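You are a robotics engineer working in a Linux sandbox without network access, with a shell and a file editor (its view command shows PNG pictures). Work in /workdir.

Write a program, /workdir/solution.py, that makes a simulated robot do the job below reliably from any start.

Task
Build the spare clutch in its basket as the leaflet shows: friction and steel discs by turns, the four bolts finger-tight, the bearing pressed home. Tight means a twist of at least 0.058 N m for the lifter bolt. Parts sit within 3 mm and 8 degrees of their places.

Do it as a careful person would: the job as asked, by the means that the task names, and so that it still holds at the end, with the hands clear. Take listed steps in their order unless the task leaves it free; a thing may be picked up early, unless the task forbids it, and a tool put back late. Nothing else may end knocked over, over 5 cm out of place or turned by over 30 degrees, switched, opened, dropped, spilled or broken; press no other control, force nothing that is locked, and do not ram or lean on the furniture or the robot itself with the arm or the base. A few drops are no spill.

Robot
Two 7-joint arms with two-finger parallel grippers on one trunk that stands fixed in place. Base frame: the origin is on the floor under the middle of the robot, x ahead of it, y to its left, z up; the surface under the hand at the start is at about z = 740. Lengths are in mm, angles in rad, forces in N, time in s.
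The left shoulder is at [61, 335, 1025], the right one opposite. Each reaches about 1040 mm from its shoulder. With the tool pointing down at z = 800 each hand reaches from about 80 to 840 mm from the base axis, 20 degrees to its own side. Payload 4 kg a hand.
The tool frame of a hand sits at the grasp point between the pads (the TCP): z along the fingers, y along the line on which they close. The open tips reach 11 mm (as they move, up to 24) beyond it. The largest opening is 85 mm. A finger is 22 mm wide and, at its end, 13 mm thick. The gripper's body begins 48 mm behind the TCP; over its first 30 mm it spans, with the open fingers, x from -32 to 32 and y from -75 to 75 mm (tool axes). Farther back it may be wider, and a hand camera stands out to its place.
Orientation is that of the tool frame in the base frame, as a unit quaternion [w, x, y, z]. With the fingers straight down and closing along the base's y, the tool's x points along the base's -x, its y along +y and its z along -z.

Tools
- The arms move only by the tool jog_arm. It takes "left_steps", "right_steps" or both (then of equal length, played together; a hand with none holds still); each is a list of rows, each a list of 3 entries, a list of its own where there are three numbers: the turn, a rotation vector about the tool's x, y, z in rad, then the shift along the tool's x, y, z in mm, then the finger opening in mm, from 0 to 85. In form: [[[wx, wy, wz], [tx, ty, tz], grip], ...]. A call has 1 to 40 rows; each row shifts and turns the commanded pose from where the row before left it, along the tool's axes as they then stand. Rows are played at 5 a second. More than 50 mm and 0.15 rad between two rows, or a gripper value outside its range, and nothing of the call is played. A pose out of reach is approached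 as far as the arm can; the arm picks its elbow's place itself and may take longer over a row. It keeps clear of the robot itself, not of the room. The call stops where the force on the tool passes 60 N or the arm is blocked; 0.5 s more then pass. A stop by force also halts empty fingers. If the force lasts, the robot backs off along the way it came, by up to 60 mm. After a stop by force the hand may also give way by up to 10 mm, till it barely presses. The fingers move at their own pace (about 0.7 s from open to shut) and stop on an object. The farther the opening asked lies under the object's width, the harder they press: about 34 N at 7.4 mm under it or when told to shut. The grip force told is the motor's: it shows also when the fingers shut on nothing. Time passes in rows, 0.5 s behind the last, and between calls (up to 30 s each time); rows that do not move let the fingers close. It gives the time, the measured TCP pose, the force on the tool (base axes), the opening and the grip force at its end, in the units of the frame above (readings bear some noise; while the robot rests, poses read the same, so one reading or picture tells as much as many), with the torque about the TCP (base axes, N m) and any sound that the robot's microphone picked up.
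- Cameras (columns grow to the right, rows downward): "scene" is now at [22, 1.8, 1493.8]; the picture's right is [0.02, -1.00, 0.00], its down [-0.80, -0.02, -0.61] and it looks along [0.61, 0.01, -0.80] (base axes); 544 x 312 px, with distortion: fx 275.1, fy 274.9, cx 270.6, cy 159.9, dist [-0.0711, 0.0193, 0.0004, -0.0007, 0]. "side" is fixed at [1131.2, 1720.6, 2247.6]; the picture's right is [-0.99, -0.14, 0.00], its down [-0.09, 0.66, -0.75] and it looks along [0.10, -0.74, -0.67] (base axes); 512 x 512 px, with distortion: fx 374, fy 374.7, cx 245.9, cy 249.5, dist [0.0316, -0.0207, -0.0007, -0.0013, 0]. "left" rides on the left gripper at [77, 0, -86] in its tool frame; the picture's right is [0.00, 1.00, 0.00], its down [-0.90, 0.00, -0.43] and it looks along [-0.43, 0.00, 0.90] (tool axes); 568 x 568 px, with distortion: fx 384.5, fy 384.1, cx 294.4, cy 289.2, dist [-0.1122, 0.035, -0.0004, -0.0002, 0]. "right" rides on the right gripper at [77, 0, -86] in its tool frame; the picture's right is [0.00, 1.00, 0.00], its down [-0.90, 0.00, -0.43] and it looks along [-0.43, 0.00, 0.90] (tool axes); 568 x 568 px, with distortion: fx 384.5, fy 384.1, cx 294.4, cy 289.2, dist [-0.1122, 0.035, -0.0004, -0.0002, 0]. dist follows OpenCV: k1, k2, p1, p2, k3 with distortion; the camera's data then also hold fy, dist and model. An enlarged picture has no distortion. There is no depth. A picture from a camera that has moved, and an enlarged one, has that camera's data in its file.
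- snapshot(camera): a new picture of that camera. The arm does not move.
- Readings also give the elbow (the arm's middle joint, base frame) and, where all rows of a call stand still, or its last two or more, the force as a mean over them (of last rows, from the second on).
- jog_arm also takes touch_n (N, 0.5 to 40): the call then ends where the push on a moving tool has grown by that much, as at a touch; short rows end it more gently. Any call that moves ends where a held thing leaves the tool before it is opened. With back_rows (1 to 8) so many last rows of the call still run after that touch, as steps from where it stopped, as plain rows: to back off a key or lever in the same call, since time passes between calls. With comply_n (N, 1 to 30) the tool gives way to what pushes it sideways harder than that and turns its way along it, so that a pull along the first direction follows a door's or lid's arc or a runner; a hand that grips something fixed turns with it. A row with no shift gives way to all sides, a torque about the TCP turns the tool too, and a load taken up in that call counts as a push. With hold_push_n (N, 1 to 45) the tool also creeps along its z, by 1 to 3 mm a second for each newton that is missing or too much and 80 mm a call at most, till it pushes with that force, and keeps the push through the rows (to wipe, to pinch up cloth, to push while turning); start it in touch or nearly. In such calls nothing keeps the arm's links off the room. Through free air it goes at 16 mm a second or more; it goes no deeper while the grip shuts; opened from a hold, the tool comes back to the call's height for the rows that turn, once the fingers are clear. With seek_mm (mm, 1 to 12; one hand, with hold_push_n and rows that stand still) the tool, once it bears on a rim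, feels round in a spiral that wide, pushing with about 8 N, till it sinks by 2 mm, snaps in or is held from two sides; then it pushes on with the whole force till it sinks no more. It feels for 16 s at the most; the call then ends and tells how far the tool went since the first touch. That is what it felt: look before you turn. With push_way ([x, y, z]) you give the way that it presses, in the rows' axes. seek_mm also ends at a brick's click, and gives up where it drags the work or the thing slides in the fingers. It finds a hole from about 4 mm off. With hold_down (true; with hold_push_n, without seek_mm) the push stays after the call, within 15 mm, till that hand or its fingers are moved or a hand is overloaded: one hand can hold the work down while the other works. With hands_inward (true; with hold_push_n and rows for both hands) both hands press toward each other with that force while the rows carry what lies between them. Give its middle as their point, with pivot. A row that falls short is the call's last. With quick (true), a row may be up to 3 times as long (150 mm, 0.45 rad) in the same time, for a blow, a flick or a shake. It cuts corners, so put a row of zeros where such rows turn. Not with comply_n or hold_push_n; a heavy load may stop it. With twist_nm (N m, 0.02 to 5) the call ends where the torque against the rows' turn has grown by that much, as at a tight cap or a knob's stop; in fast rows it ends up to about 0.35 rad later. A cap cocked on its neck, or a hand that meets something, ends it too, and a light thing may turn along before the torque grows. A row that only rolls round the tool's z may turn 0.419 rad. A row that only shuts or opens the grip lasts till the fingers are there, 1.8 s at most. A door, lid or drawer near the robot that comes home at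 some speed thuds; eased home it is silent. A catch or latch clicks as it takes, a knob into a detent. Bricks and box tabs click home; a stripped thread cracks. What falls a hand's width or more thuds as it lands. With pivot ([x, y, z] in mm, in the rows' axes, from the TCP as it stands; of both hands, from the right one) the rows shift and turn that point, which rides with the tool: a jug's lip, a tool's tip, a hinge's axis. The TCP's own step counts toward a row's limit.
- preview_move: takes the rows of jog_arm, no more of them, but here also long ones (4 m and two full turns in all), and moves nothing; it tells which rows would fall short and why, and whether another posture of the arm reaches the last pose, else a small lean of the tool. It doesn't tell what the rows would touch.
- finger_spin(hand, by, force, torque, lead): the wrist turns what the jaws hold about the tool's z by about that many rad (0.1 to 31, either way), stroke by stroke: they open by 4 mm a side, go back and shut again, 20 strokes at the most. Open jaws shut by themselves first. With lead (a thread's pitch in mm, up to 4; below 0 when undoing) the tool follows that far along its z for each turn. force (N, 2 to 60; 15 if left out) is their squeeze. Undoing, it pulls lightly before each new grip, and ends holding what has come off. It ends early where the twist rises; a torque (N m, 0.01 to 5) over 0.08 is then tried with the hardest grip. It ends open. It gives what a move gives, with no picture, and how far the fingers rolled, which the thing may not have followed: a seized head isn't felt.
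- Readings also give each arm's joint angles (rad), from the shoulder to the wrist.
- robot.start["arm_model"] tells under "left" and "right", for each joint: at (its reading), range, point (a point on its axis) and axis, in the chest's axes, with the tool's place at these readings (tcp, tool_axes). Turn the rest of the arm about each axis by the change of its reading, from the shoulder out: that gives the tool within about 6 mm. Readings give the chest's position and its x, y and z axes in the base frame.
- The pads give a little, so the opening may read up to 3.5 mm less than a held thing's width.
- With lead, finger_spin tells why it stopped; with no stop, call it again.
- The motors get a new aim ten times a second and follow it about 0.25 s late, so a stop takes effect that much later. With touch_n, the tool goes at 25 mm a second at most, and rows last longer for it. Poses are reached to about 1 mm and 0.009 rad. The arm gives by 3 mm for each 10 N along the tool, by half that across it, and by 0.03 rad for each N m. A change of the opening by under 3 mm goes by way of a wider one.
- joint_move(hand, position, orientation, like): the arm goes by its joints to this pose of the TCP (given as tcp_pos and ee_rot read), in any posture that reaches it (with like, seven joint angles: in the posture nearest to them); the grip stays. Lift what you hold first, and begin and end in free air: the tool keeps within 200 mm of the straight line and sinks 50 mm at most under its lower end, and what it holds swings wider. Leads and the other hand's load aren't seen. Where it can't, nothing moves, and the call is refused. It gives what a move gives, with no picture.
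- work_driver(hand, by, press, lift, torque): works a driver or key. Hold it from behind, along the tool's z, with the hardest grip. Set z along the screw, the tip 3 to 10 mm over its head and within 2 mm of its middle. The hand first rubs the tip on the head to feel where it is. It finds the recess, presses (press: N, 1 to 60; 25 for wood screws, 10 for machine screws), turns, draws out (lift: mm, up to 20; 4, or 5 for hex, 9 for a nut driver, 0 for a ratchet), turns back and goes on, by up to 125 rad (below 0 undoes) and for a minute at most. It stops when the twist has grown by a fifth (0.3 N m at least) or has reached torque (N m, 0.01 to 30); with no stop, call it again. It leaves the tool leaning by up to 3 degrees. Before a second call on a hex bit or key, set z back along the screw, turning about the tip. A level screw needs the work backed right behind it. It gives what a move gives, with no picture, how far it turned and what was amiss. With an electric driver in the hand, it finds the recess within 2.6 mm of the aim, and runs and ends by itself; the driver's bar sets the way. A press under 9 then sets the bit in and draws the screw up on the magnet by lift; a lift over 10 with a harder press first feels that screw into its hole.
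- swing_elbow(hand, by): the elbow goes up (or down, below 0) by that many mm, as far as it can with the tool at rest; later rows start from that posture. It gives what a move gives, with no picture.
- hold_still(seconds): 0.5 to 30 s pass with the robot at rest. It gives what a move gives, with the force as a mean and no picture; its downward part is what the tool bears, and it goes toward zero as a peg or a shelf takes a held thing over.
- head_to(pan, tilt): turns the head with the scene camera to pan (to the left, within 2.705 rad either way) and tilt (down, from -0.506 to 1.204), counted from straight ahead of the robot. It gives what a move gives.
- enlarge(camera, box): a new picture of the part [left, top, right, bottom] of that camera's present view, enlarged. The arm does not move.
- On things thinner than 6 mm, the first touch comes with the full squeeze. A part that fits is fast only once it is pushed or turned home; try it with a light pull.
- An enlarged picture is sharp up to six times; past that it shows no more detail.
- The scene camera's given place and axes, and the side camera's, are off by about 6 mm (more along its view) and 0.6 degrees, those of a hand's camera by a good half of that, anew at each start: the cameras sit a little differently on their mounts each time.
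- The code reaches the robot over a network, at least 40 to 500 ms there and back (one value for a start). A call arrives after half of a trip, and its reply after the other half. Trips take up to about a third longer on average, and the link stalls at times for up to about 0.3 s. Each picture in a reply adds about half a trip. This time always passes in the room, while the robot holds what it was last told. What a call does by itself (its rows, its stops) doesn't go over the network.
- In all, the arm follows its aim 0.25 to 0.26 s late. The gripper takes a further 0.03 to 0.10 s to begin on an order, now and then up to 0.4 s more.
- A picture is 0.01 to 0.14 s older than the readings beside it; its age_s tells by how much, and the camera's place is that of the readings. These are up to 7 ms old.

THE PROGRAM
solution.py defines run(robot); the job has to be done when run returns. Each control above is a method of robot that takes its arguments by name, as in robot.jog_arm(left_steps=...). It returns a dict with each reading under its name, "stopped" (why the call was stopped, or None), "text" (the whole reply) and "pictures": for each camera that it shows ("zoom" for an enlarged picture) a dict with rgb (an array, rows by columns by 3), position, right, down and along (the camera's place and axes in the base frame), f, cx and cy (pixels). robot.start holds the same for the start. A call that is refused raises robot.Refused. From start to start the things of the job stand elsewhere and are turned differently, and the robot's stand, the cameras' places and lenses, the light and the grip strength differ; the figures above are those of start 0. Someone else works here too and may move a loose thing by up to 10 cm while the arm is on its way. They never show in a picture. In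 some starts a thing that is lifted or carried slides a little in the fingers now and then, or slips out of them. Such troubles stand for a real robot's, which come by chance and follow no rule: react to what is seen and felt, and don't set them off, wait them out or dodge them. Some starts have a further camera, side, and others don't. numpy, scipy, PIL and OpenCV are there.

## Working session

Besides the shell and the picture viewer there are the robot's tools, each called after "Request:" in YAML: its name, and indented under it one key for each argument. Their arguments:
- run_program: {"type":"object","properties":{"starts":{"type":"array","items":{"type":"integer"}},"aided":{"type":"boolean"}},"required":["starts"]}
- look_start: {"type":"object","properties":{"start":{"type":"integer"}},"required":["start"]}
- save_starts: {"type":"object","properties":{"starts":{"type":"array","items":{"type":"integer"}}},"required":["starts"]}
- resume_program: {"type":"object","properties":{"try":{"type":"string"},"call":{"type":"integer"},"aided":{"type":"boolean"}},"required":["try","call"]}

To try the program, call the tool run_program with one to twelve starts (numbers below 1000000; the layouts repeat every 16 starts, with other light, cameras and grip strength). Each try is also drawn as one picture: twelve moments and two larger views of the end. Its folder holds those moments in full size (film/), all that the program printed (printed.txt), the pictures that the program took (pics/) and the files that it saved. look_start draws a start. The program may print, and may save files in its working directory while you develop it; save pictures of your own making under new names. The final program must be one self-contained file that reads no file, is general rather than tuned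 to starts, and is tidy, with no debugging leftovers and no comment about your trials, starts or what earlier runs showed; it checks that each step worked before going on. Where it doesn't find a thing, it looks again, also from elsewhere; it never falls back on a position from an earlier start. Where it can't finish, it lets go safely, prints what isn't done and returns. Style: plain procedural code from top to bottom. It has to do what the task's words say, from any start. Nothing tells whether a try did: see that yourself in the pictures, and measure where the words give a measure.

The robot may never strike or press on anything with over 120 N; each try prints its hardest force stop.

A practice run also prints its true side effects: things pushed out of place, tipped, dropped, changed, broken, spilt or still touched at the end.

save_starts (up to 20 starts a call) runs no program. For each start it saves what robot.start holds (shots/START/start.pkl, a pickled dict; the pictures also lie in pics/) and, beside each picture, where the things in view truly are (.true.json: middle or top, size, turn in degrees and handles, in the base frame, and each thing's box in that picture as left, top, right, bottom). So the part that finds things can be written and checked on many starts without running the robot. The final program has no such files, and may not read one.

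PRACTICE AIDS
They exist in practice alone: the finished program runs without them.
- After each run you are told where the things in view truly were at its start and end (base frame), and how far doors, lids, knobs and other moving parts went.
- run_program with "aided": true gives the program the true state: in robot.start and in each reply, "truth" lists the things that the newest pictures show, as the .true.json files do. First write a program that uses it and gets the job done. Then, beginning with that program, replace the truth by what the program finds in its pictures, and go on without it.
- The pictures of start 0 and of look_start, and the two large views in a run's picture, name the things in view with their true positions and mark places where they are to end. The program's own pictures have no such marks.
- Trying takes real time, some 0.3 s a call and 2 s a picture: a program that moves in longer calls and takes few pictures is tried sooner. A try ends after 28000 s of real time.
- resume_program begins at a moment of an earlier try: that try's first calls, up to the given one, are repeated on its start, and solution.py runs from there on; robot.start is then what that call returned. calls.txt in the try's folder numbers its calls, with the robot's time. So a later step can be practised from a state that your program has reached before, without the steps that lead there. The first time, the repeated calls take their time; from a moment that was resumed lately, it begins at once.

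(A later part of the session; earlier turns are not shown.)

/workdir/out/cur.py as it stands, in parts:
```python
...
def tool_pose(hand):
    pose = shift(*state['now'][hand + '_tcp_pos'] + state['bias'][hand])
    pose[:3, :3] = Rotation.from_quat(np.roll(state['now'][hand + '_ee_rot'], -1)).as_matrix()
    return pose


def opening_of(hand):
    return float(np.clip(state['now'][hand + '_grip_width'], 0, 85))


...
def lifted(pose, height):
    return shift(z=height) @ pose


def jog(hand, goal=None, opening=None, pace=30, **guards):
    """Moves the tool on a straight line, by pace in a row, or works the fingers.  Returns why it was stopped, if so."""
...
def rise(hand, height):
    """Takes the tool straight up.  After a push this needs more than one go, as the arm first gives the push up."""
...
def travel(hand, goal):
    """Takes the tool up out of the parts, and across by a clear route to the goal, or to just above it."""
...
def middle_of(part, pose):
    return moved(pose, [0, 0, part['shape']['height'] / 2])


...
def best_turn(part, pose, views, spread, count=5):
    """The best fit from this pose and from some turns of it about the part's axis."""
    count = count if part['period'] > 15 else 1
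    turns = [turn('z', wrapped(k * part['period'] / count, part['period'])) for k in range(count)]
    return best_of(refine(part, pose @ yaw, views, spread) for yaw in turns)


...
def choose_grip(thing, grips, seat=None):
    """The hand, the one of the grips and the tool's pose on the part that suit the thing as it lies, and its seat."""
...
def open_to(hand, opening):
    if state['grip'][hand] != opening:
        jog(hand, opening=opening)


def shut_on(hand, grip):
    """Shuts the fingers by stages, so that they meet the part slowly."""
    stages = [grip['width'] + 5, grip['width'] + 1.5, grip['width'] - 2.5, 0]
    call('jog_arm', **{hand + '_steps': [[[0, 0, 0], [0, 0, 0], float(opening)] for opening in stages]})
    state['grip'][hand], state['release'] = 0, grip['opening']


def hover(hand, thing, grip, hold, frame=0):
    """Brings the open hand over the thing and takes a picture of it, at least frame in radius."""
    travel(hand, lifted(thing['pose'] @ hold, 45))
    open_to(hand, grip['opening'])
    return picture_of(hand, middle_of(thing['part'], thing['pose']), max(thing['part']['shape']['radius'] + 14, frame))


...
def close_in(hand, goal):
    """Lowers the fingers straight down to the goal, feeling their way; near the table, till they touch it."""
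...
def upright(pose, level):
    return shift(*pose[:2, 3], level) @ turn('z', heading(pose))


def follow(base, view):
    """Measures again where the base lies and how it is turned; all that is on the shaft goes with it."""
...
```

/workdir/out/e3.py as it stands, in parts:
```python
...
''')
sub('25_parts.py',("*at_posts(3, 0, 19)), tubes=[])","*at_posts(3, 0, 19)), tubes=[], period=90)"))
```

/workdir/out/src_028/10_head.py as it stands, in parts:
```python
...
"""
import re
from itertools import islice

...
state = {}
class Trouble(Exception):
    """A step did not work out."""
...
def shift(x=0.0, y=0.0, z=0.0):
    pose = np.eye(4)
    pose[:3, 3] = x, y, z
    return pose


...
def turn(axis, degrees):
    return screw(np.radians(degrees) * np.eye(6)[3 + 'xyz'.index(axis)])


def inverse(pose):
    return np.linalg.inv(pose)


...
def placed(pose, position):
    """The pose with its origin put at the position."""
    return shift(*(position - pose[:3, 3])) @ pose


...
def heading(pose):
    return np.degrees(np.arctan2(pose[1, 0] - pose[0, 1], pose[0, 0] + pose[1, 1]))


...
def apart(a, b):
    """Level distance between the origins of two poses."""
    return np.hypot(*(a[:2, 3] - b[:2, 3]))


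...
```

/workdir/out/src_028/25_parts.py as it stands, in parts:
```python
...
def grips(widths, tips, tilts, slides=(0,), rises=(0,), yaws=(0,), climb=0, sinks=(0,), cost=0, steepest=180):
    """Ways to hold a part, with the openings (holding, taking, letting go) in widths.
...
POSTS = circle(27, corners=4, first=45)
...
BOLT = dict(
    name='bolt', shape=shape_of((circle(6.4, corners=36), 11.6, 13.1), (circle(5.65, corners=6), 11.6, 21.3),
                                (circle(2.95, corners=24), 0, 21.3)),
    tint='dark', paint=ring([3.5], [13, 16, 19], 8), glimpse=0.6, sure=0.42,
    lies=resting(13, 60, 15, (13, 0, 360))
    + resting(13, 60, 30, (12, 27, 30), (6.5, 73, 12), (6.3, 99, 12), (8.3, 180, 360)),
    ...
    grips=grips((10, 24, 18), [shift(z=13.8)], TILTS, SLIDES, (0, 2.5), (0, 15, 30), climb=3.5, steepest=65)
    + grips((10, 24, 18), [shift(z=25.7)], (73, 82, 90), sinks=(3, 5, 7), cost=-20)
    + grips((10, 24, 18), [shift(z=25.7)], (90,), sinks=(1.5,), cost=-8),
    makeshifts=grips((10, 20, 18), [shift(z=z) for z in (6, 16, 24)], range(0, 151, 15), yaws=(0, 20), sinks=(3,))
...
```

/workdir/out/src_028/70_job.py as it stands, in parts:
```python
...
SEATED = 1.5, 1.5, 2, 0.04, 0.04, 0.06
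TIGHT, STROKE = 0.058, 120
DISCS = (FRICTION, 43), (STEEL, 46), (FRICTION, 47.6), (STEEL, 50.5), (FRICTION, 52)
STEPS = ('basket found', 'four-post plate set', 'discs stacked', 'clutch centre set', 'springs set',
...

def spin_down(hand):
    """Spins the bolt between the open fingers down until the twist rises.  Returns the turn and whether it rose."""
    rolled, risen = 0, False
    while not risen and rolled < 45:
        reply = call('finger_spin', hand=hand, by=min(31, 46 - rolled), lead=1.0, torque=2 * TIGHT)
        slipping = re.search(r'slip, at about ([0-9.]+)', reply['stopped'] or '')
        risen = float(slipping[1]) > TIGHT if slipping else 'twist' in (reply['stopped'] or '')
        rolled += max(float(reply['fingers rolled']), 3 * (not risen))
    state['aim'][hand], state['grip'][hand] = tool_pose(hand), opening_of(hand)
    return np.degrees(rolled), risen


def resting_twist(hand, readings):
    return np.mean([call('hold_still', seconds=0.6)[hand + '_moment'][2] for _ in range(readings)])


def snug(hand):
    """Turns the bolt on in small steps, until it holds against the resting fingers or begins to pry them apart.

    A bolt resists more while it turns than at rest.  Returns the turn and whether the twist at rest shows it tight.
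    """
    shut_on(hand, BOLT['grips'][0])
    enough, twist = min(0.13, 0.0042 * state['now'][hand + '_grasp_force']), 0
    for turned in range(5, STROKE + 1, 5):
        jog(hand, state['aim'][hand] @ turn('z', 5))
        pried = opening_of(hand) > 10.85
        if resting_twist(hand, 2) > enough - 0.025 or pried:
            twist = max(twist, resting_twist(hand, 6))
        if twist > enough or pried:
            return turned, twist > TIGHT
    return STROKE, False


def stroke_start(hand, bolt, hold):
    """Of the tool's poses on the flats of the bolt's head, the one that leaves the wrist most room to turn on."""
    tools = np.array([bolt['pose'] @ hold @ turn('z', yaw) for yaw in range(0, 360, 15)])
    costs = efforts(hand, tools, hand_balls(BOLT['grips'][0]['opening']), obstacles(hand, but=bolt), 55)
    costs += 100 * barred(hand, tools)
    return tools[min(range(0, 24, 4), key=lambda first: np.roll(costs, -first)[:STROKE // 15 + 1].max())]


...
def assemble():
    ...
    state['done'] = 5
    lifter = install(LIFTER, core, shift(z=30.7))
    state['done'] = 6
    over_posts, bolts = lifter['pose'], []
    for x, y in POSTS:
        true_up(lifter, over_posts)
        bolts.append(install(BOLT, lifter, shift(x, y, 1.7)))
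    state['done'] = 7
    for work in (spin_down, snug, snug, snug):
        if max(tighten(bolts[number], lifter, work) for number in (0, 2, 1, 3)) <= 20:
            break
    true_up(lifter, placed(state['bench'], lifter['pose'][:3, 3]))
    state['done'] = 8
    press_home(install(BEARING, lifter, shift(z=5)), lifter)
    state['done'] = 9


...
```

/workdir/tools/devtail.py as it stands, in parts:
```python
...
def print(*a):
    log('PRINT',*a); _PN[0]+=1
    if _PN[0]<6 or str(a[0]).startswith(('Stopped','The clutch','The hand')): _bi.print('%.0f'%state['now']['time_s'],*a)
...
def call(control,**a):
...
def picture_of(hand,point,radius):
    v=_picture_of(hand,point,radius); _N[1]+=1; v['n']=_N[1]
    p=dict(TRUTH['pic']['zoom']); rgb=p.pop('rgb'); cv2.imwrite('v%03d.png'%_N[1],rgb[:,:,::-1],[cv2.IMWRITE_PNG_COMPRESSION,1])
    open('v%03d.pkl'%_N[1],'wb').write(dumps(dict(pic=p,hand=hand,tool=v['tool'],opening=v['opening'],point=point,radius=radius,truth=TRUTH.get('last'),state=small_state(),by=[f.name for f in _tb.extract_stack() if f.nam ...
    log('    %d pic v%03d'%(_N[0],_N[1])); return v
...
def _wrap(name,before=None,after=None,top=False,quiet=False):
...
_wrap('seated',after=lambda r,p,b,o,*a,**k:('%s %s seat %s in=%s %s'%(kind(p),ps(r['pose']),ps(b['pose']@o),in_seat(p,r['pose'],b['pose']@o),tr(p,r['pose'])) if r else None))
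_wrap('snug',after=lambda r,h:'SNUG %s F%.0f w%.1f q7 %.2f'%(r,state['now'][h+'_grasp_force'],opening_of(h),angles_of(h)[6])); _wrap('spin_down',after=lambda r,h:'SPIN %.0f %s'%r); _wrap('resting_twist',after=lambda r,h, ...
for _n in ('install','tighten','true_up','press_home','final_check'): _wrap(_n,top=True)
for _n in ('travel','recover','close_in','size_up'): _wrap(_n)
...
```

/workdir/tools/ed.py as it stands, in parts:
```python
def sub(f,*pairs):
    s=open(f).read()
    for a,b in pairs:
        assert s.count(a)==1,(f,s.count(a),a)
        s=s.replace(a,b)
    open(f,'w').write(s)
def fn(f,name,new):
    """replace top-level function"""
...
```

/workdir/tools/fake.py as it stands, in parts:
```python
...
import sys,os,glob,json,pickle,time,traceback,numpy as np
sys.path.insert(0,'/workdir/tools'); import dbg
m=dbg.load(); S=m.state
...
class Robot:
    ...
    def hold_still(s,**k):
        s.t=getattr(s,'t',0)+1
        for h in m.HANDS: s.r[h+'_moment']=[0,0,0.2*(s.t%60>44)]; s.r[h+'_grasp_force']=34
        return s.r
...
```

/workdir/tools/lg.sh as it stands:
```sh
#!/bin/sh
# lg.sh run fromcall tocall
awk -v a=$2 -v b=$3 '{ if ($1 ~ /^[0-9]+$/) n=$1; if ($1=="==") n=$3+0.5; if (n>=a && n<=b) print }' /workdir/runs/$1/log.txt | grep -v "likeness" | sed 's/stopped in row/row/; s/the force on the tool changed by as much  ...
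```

```bash
cd /workdir; cat tools/bolttail.py; cat tools/droptail.py; tools/lg.sh 028_start145 360 420 170 | grep -v "pic v\|notice" | head -70
```

```text
# ================= bolt harness, development only
_RNG=[]; _DROP=[0]
def _rng():
    if not _RNG:
        seed=int(abs(state['robot'].start['left_tcp_pos'][0]*1000+state['robot'].start['right_tcp_pos'][1]*10)); _RNG.extend([np.random.default_rng(seed),seed%3==0]); log('SUBSET',_RNG[1])
    return _RNG[0]
_install=install
def install(part,base,offset):
    if part is FRICTION or part is STEEL: return None
    _DROP[0]=_rng().random()<dict(BOLT=0.3 if _RNG[1] else 1,SPRING=0.25,BEARING=0.5).get(kind(part),0); t0=state['now']['time_s']
    try: r=_install(part,base,offset)
    except Trouble as e:
        log('RESULT',kind(part),'FAILED',e); raise
    log('RESULT',kind(part),'ok %.0f s'%(state['now']['time_s']-t0)); return r
_set_down=set_down
def set_down(hand,base,offset):
    if not _DROP[0]: return _set_down(hand,base,offset)
    _DROP[0]=0; R=_RNG[0]; held=state['held'][hand]; part=held['part']; offsets=offset@turns_of(part)
    tools=base['pose']@offsets@inverse(held['in hand']); goal=tools[seating_efforts(hand,part,held['grip'],tools,obstacles(hand)).argmin()]
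    top=above_all(goal,load_balls(hand)); here=state['aim'][hand]; way=here[:3,3]-top[:3,3]; way[2]=0; u=R.random(); L=np.linalg.norm(way)
    if u<0.4 or L<130: mode='pick'; rise(hand,R.uniform(25,65))
    else: mode='mid'; travel(hand,shift(*way/L*R.uniform(105,L))@top)
    jog(hand,opening=opening_of(hand)+10); jog(hand,opening=0)
    log('DROP',kind(part),mode,pt(tool_pose(hand))); raise Trouble('dropped by the harness')
_tighten,_true_up,_press_home=tighten,true_up,press_home
def tighten(*a): return _tighten(*a) if _RNG[1] else 0
def true_up(*a): return _true_up(*a) if _RNG[1] else 0
def _mz(hand):
    return np.mean([call('hold_still',seconds=0.5)[hand+'_moment'][2] for _ in range(7)])
def press_home(bearing,lifter):
    if not _RNG[1]: return
    _press_home(bearing,lifter)
    for k,bolt in enumerate([t for t in state['built'] if t['part'] is BOLT][:3]):
        hand,grip,hold=choose_grip(bolt,BOLT['grips'][:1]); v=hover(hand,bolt,grip,hold,55); follow(lifter,v)
        pose,_=best_turn(BOLT,bolt['pose'],[v],(0.5,0.5,0.5,0.01,0.01,0.2)); bolt['pose']=upright(pose,bolt['pose'][2,3])
        hand,grip,hold=choose_grip(bolt,BOLT['grips'][:1]); travel(hand,lifted(bolt['pose']@hold,30)); close_in(hand,bolt['pose']@hold)
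        out=['zero %.3f'%_mz(hand),tr(BOLT,bolt['pose'])]; shut_on(hand,grip); way=1 if k==0 else -1
        for step in range(7):
            out.append('%.1f:%.3f'%(heading(tool_pose(hand)@DOWN),_mz(hand)))
            jog(hand,state['aim'][hand]@turn('z',way*2.5))
        let_go(hand,20); rise(hand,50); picture_of(hand,middle_of(BOLT,bolt['pose']),55)
        log('TWIST','tighter' if way>0 else 'looser',*out,tr(BOLT,bolt['pose']))

# ================= drop harness, development only
_RNG=[None]; _DROP=[0]
def _dropping(part):
    if _RNG[0] is None:
        seed=int(abs(state['robot'].start['left_tcp_pos'][0]*1000+state['robot'].start['right_tcp_pos'][1]*10)); _RNG[0]=np.random.default_rng(seed); _RNG.append(seed%3); log('SUBSET',_RNG[1],seed//3%2)
    if _RNG[1:] and len(_RNG)==2:
        _RNG.append(0)
        if _RNG[0].random()<0.35:
            log('SLANT GRIPS')
            for g in BOLT['grips']:
                if lean(g['tool'])<120: g['cost']+=30
    early=kind(part) in('PLATE','FRICTION','STEEL','CENTRE')
    return not early or _RNG[1]>0 and _RNG[0].random()<0.8
_install=install
def install(part,base,offset):
    _DROP[0]=_dropping(part); t0=state['now']['time_s']
    try: r=_install(part,base,offset)
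    except Trouble as e:
        log('RESULT',kind(part),'FAILED',e)
        if kind(part) not in('SPRING','BOLT'): raise
        return dict(part=part,pose=base['pose']@offset)
    log('RESULT',kind(part),'ok %.0f s'%(state['now']['time_s']-t0)); return r
_set_down=set_down
def set_down(hand,base,offset):
    if not _DROP[0]: return _set_down(hand,base,offset)
    _DROP[0]=0; R=_RNG[0]; held=state['held'][hand]; part=held['part']; offsets=offset@turns_of(part)
    tools=base['pose']@offsets@inverse(held['in hand']); goal=tools[seating_efforts(hand,part,held['grip'],tools,obstacles(hand)).argmin()]
    top=above_all(goal,load_balls(hand)); here=state['aim'][hand]; way=here[:3,3]-top[:3,3]; way[2]=0; u=R.random()
    if u<0.12: mode='pick'; rise(hand,R.uniform(25,65))
    elif u<0.27: mode='mid'; travel(hand,shift(*way*R.uniform(0.3,0.7))@top)
    elif u<0.72: d=R.uniform(3,70); mode='near%.0f'%d; travel(hand,shift(*way/np.linalg.norm(way)*d)@top)
    else: mode='hover'; travel(hand,goal)
    jog(hand,opening=opening_of(hand)+10); jog(hand,opening=0)
    log('DROP',kind(part),mode,pt(tool_pose(hand))); raise Trouble('dropped by the harness')
_astray=astray_on_clutch
def astray_on_clutch(part):
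    keep=[]; _h=globals()['hunt']
    def spy(p,views,*a): keep.append(views); return _h(p,views,*a)
    globals()['hunt']=spy
    try: r=_astray(part)
    finally: globals()['hunt']=_h
    c=[t for t in TRUTH.get('last') or [] if _TN[kind(part)] in t['name'] and np.hypot(*(np.array(t['centre'][:2])-state['bench'][:2,3]))<100]
    for b in state['built']:
        if b['part'] is part and c: c.remove(min(c,key=lambda t:np.linalg.norm(middle_of(part,b['pose'])-t['centre'])))
    good=bool(r and c and min(np.linalg.norm(middle_of(part,r['pose'])-t['centre']) for t in c)<6) or not(r or c)
    log('ASTRAY',kind(part),'OK' if good else 'MISS' if not r else 'WRONG',[v['n'] for v in keep[0]],ps(r['pose']) if r else None,[(np.round(t['centre']-state['bench'][:3,3]).tolist(),t['tilt']) for t in c])
    if good or not c: return r if good else None
    t=c[0]; ws=[w for w in part['tumbles'] if min(abs(lean(w)-t['tilt']),abs(lean(w)-180+t['tilt']))<12]
    if not ws: return None
    pose,s=closer(part,keep[0],[shift(*t['centre'])@shift(z=z)@w for w in ws for z in (-2,2)],3,2,FREE)
    return dict(part=part,pose=pose,views=keep[0]) if np.linalg.norm(middle_of(part,pose)-t['centre'])<6 else None
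def tighten(*a): return 0
def true_up(*a): pass
def press_home(*a): pass
360 799 jog r (567.5 90.2 872.1 h-110 l1.5) w18.1/0 F[-1  0  0]   
361 802 jm r (578.9 70.9 921.4 h-60 l9.9) w18.1/0 F[1 0 1] e[-0.5 -0.1  0.4]   
refine -> LIFTER (585.1 71.0 815.2 h-6.0 l0.0) from (585.4 70.0 815.2 h-4.9 l0.0) 0.74 T[[-0.9  1. ] z[816.0, 824.0] y174.0 t0]
best_turn -> BOLT (567.9 91.7 816.7 h7.8 l0.8) 0.75 T[[-0.2  0.8] z[817.0, 839.0] y-111.0 t0]
seated -> BOLT (567.9 91.7 816.7 h7.8 l0.8) seat (568.1 92.0 816.9 h-6.0 l0.0) in=True T[[-0.2  0.8] z[817.0, 839.0] y-111.0 t0]
== call 362 t802 cpu143 true_up 
== call 362 t802 cpu143 install BOLT
363 806 jm r (627.9 -390.9 893.9 h-150 l0.1) w18.1/0 F[0 0 0] e[ 0.1 -0.1  0. ]   
365 808 jm r (557.8 -320.7 953.5 h-150 l0.2) w18.1/0 F[ 0 -1  0] e[-0.   0.1 -0.4]   
366 817 jm r (660.1 -368.1 867.4 h45 l10.0) w18.1/0 F[-1 -1  0] e[ 0.1 -0.   0.1]   
closer -> BOLT (650.5 -377.3 740.5 h40.5 l0.0) 0.70 T[[-0.5  1.7] z[740.0, 761.0] y42.0 t0]
find -> BOLT (650.5 -377.3 740.5 h40.5 l0.0) T[[-0.5  1.7] z[740.0, 761.0] y42.0 t0]
choose_grip -> right w10 c0.0 (650.5 -377.3 778.3 h41 l0.0)
368 820 jm r (650.8 -378.0 822.7 h40 l0.2) w18.1/0 F[ 0  0 -1] e[ 0.3 -0.7 -0.6]   
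369 822 jog r (650.8 -377.6 823.1 h40 l0.3) w24.1/0 F[0 0 0]   
best_turn -> BOLT (650.5 -377.4 740.5 h39.4 l0.0) 0.00 T[[60.5 58.6] z[736.0, 757.0] y-58.0 t100]
TROUBLE in size_up the bolt is not where it was
PRINT Trying again: the bolt is not where it was.
371 825 jm r (646.5 -379.9 1035.9 h30 l0.2) w24.1/0 F[0 0 0] e[0.  0.2 0.3]   
373 827 jm r (609.9 -404.8 876.2 h45 l19.9) w24.1/0 F[ 0  1 -1] e[ 0.5  0.3 -0. ]   
375 830 jm r (538.9 -335.0 936.7 h45 l19.8) w24.1/0 F[1 0 1] e[-0.5  0.1  0.5]   
376 840 jm r (575.5 -438.5 865.2 h-135 l29.9) w24.1/0 F[0 0 0] e[-0.4 -0.3  0.4]   
closer -> BOLT (556.7 -457.4 739.8 h3.7 l0.0) 0.71 T[[-0.3  0.6] z[740.0, 761.0] y62.0 t0]
find -> BOLT (556.7 -457.4 739.8 h3.7 l0.0) T[[-0.3  0.6] z[740.0, 761.0] y62.0 t0]
choose_grip -> right w10 c6.0 (561.1 -448.7 777.1 h-116 l24.0)
378 845 jm r (561.0 -448.9 822.5 h-116 l23.9) w24.1/0 F[0 0 0] e[-0.1 -0.2  0.4]   
best_turn -> BOLT (556.8 -457.6 739.7 h4.7 l0.0) 0.76 T[[-0.2  0.4] z[740.0, 761.0] y62.0 t0]
choose_grip -> right w10 c6.0 (560.9 -448.8 777.0 h-115 l24.0)
380 847 jm r (561.1 -448.6 822.4 h-115 l23.9) w24.1/0 F[0 0 0] e[0.1 0.2 0.3]   
381 849 jog r (561.1 -449.3 782.2 h-115 l24.0) w24.1/0 F[-1 -1  0]   
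382 850 jog r (560.6 -448.2 777.2 h-115 l24.0) w24.1/0 F[1 0 1]   
383 851 jm r (560.7 -448.3 777.4 h-115 l23.9) w24.1/0 F[0 0 0] e[-0.3  0.5  0.4]   
384 853 jog r (560.5 -449.4 777.5 h-115 l23.9) w10.1/29 F[ 0 -1  0]   
pick -> right
385 855 jog r (559.5 -448.8 836.5 h-115 l24.0) w10.1/29 F[ 0 -1  0]   
386 858 jm r (555.6 57.4 890.5 h-21 l23.8) w10.1/29 F[0 0 0] e[-0.1  0.2 -0.2]   
check_hold (563.9 54.3 852.7 h-21.3 l0.3)
check_hold -> (564.7 54.6 853.5 h-21.3 l0.1) [-0.5  0.7 -0.8  0.3 -0.3  0.1]0.77 [-0.4  0.5 -0.9 -0.  -0.9 -0. ]0.62 [-0.5  0.6 -0.9  0.  -1.  -0.1]0.67 T[[-1.3  1.6] z[8
refine -> LIFTER (584.7 71.2 815.1 h-6.1 l0.0) from (585.1 71.0 815.2 h-6.0 l0.0) 0.77 T[[-1.3  1.2] z[816.0, 824.0] y174.0 t0]
line_up -> (554.6 56.9 853.9 h-21 l23.7)
388 860 jm r (554.4 56.9 865.9 h-21 l23.9) w10.1/29 F[1 0 0] e[-0.3 -0.  -0.6]   
389 863 jog r (554.6 57.3 854.8 h-21 l23.8) w10.1/29 F[0 0 0] STOP row 11: touch  
390 864 jog r (554.6 57.3 854.8 h-21 l23.8) w18.1/0 F[ 0  0 -1]   
391 865 jog r (554.1 58.1 874.8 h-21 l23.8) w18.1/0 F[0 0 0]   
392 867 jm r (583.0 42.5 920.0 h-30 l10.1) w18.1/0 F[ 0  0 -1] e[-0.4 -0.4 -1. ]   
refine -> LIFTER (584.9 71.2 815.3 h-5.9 l0.0) from (584.7 71.2 815.2 h-6.1 l0.0) 0.74 T[[-1.1  1.2] z[816.0, 824.0] y174.0 t0]
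best_turn -> BOLT (563.8 54.1 816.7 h-19.1 l0.6) 0.75 T[[-0.4  1.1] z[817.0, 839.0] y157.0 t0]
seated -> BOLT (563.8 54.1 816.7 h-19.1 l0.6) seat (564.0 54.2 816.9 h-5.9 l0.0) in=True T[[-0.4  1.1] z[817.0, 839.0] y157.0 t0]
== call 393 t867 cpu152 true_up 
== call 393 t867 cpu152 install BOLT
394 875 jm r (518.0 -415.7 871.3 h165 l20.2) w18.1/0 F[0 1 0] e[ 0.  -0.3  0.3]   
396 881 jm r (587.5 -427.4 862.6 h-75 l20.0) w18.1/0 F[0 1 1] e[0.  0.2 0.4]   
closer -> BOLT (582.2 -442.3 747.8 h11.8 l99.4) 0.56 T[[-0.9  1.6] z[736.0, 757.0] y-58.0 t100]
find -> BOLT (582.2 -442.3 747.8 h11.8 l99.4) T[[-0.9  1.6] z[736.0, 757.0] y-58.0 t100]
choose_grip -> right w10 c13.0 (601.3 -420.5 765.8 h-131 l9.4)
398 886 jm r (601.0 -420.6 818.7 h-132 l9.4) w18.1/0 F[0 0 0] e[-0.3 -0.1 -0.1]   
399 887 jog r (601.5 -420.4 819.1 h-131 l9.4) w24.2/0 F[1 0 0]   
best_turn -> BOLT (582.7 -442.7 747.5 h23.2 l99.4) 0.62 T[[-0.4  1.2] z[736.0, 757.0] y-58.0 t100]
choose_grip -> right w10 c13.0 (601.8 -420.9 765.5 h-131 l9.4)
401 889 jm r (601.4 -420.4 819.0 h-131 l9.4) w24.2/0 F[0 0 0] e[-0.4  0.5  0.2]   
402 892 jog r (601.3 -420.7 771.4 h-131 l9.4) w24.2/0 F[ 0  0 -1]   
403 894 jog r (601.8 -420.7 765.4 h-131 l9.4) w24.2/0 F[-1  1  0] STOP row 8: touch  
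404 896 jog r (602.0 -420.7 767.0 h-131 l9.5) w10.8/23 F[0 1 3]   
pick -> right
405 898 jog r (602.9 -420.9 825.5 h-131 l9.3) w10.5/22 F[ 0 -1  0]   
406 902 jm r (603.7 -197.2 911.7 h-111 l42.0) w10.5/22 F[ 0  0 -1] e[-0.1 -0.1 -0.3]   
407 905 jm r (605.7 26.6 878.1 h-81 l90.0) w10.5/22 F[-1 -1  1] e[-0.1  0.  -0.6]   
check_hold (601.8 50.3 852.4 h-80.7 l0.0)
check_hold -> (601.4 50.5 850.9 h-80.7 l1.0) [-0.2 -0.2  1.5  0.3  1.  -0.2]0.68 [-0.2 -0.2  1.5  0.4  1.  -0. ]0.71 [-0.3 -0.3  1.3  0.2  1.  -0.1]0.63 T[[-0.5  1.3] z[8
refine -> LIFTER (585.3 70.4 815.1 h-6.1 l0.0) from (584.9 71.2 815.2 h-5.9 l0.0) 0.91 T[[-0.7  0.4] z[816.0, 824.0] y174.0 t0]
```

```bash
cd /workdir/src && python - <<'EOF'
import sys; sys.path.insert(0,'/workdir/tools')
from ed import sub, fn
fn('70_job.py','spin_down','''
def spin(hand, force, torque):
    """Spins the bolt between the open fingers down until the twist rises or they slip.  Returns the degrees turned."""
    rolled = 0
    for _ in range(4):
        reply = call('finger_spin', hand=hand, by=15, lead=1.0, force=force, torque=torque)
        rolled += float(reply['fingers rolled'])
        if reply['stopped']:
            break
    state['aim'][hand], state['grip'][hand] = tool_pose(hand), opening_of(hand)
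    return np.degrees(rolled)
''')
fn('70_job.py','snug','''
def snug(hand):
    """Turns the bolt on in small steps.  Returns the degrees until it was tight, or inf if it is not.

    It is tight once it holds against the resting fingers with well over the twist asked for, or pries them apart,
    which takes more than that twist too.
    """
    shut_on(hand, BOLT['grips'][0])
    enough = np.clip(0.0038 * state['now'][hand + '_grasp_force'], 1.3 * TIGHT, 2.2 * TIGHT)
    for turned in range(6, STROKE + 1, 6):
        jog(hand, state['aim'][hand] @ turn('z', 6))
        if resting_twist(hand, 1) > enough - 0.03 and resting_twist(hand, 4) > enough or opening_of(hand) > 10.85:
            return turned
    return np.inf
''')
fn('70_job.py','tighten','''
def work_bolt(bolt, lifter, work, *settings):
    """Sets the fingers round the bolt's head and works it.  Returns the degrees turned, or inf if it is not home."""
    hole = min((shift(x, y, -2.7) for x, y in POSTS), key=lambda hole: apart(bolt['pose'], lifter['pose'] @ hole))

    def measure(view, spread):
        follow(lifter, view)
        home = lifter['pose'] @ hole
        start = placed(bolt['pose'], np.r_[home[:2, 3], bolt['pose'][2, 3]])
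        pose, support = best_turn(BOLT, start, [view], spread)
        proud = pose[2, 3] - home[2, 3]
        bolt['pose'] = shift(*home[:2, 3], home[2, 3] + np.clip(proud, 0, 7)) @ turn('z', heading(pose))
        return proud if support > 0.35 else np.inf

    for _ in range(4):
        try:
            hand, grip, hold = choose_grip(bolt, BOLT['grips'][:1])
            hold = inverse(bolt['pose']) @ stroke_start(hand, bolt, hold)
            measure(hover(hand, bolt, grip, hold, 55), (1, 1, 0.5, 0.04, 0.04, 0.2))
            tool = stroke_start(hand, bolt, hold)
            travel(hand, lifted(tool, 30))
            close_in(hand, tool)
        except Trouble as trouble:
            print(f'Trying again: {trouble}.')
            continue
        turned = work(hand, *settings)
        level = bolt['pose'][2, 3] - (STROKE if np.isinf(turned) else turned) / 360
        bolt['pose'] = upright(bolt['pose'], max(level, (lifter['pose'] @ hole)[2, 3]))
        open_to(hand, 20)
        rise(hand, 50)
        proud = measure(picture_of(hand, middle_of(BOLT, bolt['pose']), 55), (0.4, 0.4, 2, 0.01, 0.01, 0.2))
        return turned if proud < 1.8 else np.inf
    raise Trouble('the fingers do not get at a bolt')


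def tighten(bolts, lifter):
    """Runs all the bolts in lightly, and only then tightens them, round after round until none goes any further."""
    turns = [work_bolt(bolt, lifter, spin, *LIGHT) for bolt in bolts]
    for _ in range(5):
        for bolt in compress(bolts, np.isinf(turns)):
            work_bolt(bolt, lifter, spin, *FIRM)
        turns = [work_bolt(bolt, lifter, snug) for bolt in bolts]
        if max(turns) < 25:
            break
    if np.isinf(turns).any():
        raise Trouble('a bolt does not come tight')
''')
sub('70_job.py',('''    for work in (spin_down, snug, snug, snug):
        if max(tighten(bolts[number], lifter, work) for number in (0, 2, 1, 3)) <= 20:
            break
''','''    tighten(bolts[::2] + bolts[1::2], lifter)
'''),('TIGHT, STROKE = 0.058, 120\n','TIGHT, STROKE = 0.058, 150\nLIGHT, FIRM = (8, 0.04), (15, 2 * TIGHT)\n'))
sub('10_head.py',('import re\nfrom itertools import islice','from itertools import compress, islice'))
sub('25_parts.py',('''    + grips((10, 24, 18), [shift(z=25.7)], (73, 82, 90), sinks=(3, 5, 7), cost=-20)
''','''    + grips((12.6, 24, 20), [shift(z=20.9)], (73, 82, 90), sinks=(3, 5, 7), cost=-32)
    + grips((10, 24, 18), [shift(z=25.7)], (73, 82, 90), sinks=(3, 5, 7), cost=-10)
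'''),("(90,), sinks=(1.5,), cost=-8)","(90,), sinks=(1.5,), cost=2)"))
sub('../tools/devtail.py',("_wrap('spin_down',after=lambda r,h:'SPIN %.0f %s'%r)","_wrap('spin',after=lambda r,h,*a:'SPIN %.0f %s'%(r,a))"),("('install','tighten',","('install','work_bolt',"))
sub('../tools/fake.py',("s.t%60>44","s.t%20>8"))
EOF
cd /workdir; grep -n "re\.\(search\|match\)" src/*.py; tools/build.sh; export OMP_NUM_THREADS=1; (F=1 python tools/fake.py 0 8 10 > out/f1.txt 2>&1 &  F=1 python tools/fake.py 6 2 13 > out/f2.txt 2>&1; wait); cat out/f1.txt out/f2.txt | grep -v "spring\|disc" | cut -c1-160
```

```text
Traceback (most recent call last):
  File "/workdir/tools/fake.py", line 4, in <module>
    m=dbg.load(); S=m.state
  File "/workdir/tools/dbg.py", line 6, in load
    import cur; cur.state.setdefault('mount',{}); return cur
                ^^^^^^^^^
AttributeError: module 'cur' has no attribute 'state'
===== 6 17 things
      set with (588.7 -19.8 823.0 h-150.0 l48.0) z [ 0.6  0.4 -0.7] q [ 0.5  0.8  0.   2.1 -0.  -0.5  0. ] cpu 34
      set with (557.0 4.5 823.0 h120.0 l48.0) z [ 0.4 -0.6 -0.7] q [ 0.9  1.2  0.   0.9  0.7  1.5 -2.2] cpu 36
      set with (548.5 -59.2 820.4 h-150.0 l48.0) z [ 0.6  0.4 -0.7] q [ 0.5  0.7  0.   2.3  0.  -0.7 -0. ] cpu 38
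      set with (611.2 -61.4 821.0 h-60.0 l60.0) z [-0.4  0.7 -0.5] q [ 0.1  1.3  0.   0.7 -0.9  1.7  2.2] cpu 41
      set with (588.6 -2.0 841.2 h150.0 l82.0) z [ 0.9 -0.5 -0.1] q [ 1.1  1.2  0.   1.4  1.5  1.5 -2.6] cpu 43
   bolt [ 705. -326.] right w10 cost 30.8 part lean 180 tilt 45 tau 135
   put aside bolt [ 581. -259.] lean 99
      set with (547.7 -0.4 834.8 h150.0 l90.0) z [ 0.9 -0.5 -0. ] q [ 1.1  1.3  0.   1.4  1.5  1.6 -2.7] cpu 46
      set with (550.3 -40.1 839.3 h150.0 l90.0) z [ 0.9 -0.5 -0. ] q [ 1.1  1.3  0.   1.5  1.5  1.6 -2.8] cpu 47
      set with (608.8 -66.6 840.4 h-75.0 l73.0) z [-0.2  0.9 -0.3] q [-0.   1.3  0.   1.1 -1.2  1.6  2.4] cpu 49
   bearing [ 936. -365.] right w27 cost 14.6 part lean 0 tilt 36 tau 36
      set with (576.8 -30.0 848.8 h0.0 l36.0) z [ 0.6  0.  -0.8] q [0.7 0.7 0.  1.8 1.3 0.4 1.3] cpu 59
The clutch is built.
calls 623 cpu 60
===== 2 17 things
      set with (441.5 76.5 827.3 h-135.0 l48.0) z [ 0.5  0.5 -0.7] q [ 0.8  0.7  0.   2.3 -0.1 -0.7  0. ] cpu 29
      set with (400.5 98.0 823.0 h150.0 l48.0) z [ 0.6 -0.4 -0.7] q [ 1.3  1.   0.   1.4  0.9  1.2 -2.4] cpu 30
      set with (421.7 29.2 822.1 h-75.0 l48.0) z [-0.2  0.7 -0.7] q [ 0.3  0.8  0.   1.9 -1.2  0.9  2.6] cpu 33
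      set with (466.0 39.0 824.3 h135.0 l36.0) z [-0.4  0.4 -0.8] q [ 0.4  0.9  0.   1.3 -0.6  1.2 -0.9] cpu 34
   bolt [ 319. -176.] right w10 cost 30.8 part lean 180 tilt 45 tau 135
   put aside bolt [ 546. -248.] lean 73
      set with (436.5 93.8 840.4 h-15.0 l73.0) z [ 0.9 -0.2 -0.3] q [1.4 1.1 0.  1.6 1.4 1.3 0.5] cpu 39
      set with (400.3 98.1 835.3 h150.0 l90.0) z [ 0.9 -0.5 -0. ] q [ 1.4  1.4  0.   1.2  1.2  1.8 -2.6] cpu 40
      set with (400.3 59.9 839.3 h150.0 l90.0) z [ 0.9 -0.5 -0. ] q [ 1.4  1.3  0.   1.3  1.2  1.7 -2.7] cpu 41
      set with (458.3 35.2 839.8 h105.0 l73.0) z [-0.2  0.9 -0.3] q [ 0.2  1.1  0.   1.7 -1.4  1.3 -0.4] cpu 43
The clutch is built.
calls 616 cpu 52
===== 13 17 things
      set with (545.2 73.7 823.0 h60.0 l48.0) z [ 0.4  0.6 -0.7] q [ 0.5  0.8  0.   1.9 -2.3  0.5 -0.4] cpu 36
      set with (498.7 93.7 823.0 h-15.0 l48.0) z [ 0.7 -0.2 -0.7] q [1.1 0.9 0.  1.6 1.2 0.9 0.9] cpu 38
      set with (515.9 33.1 823.0 h-90.0 l48.0) z [ 0.   0.7 -0.7] q [ 0.3  0.9  0.   1.8 -1.4  0.8  2.4] cpu 39
      set with (554.1 28.4 822.1 h90.0 l48.0) z [ 0.   0.7 -0.7] q [ 0.3  0.9  0.   1.6 -1.3  0.9 -0.8] cpu 41
   bolt [ 685. -182.] right w10 cost 30.8 part lean 180 tilt 45 tau 135
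   put aside bolt [ 549. -159.] lean 73
      set with (538.4 93.3 839.8 h-15.0 l73.0) z [ 0.9 -0.2 -0.3] q [1.2 1.1 0.  1.5 1.5 1.3 0.5] cpu 46
   bolt [ 616. -227.] right w10 cost 27.0 part lean 180 tilt 60 tau 120
   put aside bolt [ 563. -179.] lean 73
      set with (520.1 73.4 839.8 h-75.0 l73.0) z [-0.2  0.9 -0.3] q [ 0.2  1.1  0.   1.4 -1.4  1.3  2.6] cpu 49
   bolt [ 457. -360.] right w10 cost 30.8 part lean 180 tilt 45 tau 135
   put aside bolt [ 533. -149.] lean 73
      set with (524.0 36.8 839.8 h120.0 l73.0) z [-0.5  0.8 -0.3] q [ 0.2  1.3  0.   1.1 -1.1  1.6 -0.7] cpu 52
   bolt [ 529. -402.] right w10 cost 23.2 part lean 99 tilt 6 tau 105
   put aside bolt [ 501. -219.] lean 73
      set with (558.3 35.2 839.8 h105.0 l73.0) z [-0.2  0.9 -0.3] q [ 0.1  1.2  0.   1.3 -1.3  1.4 -0.7] cpu 57
   bearing [ 865. -260.] right w27 cost 14.6 part lean 0 tilt 36 tau 36
      set with (526.8 70.0 848.8 h0.0 l36.0) z [ 0.6  0.  -0.8] q [0.9 0.7 0.  1.7 1.  0.6 1.3] cpu 67
The clutch is built.
calls 656 cpu 68
```

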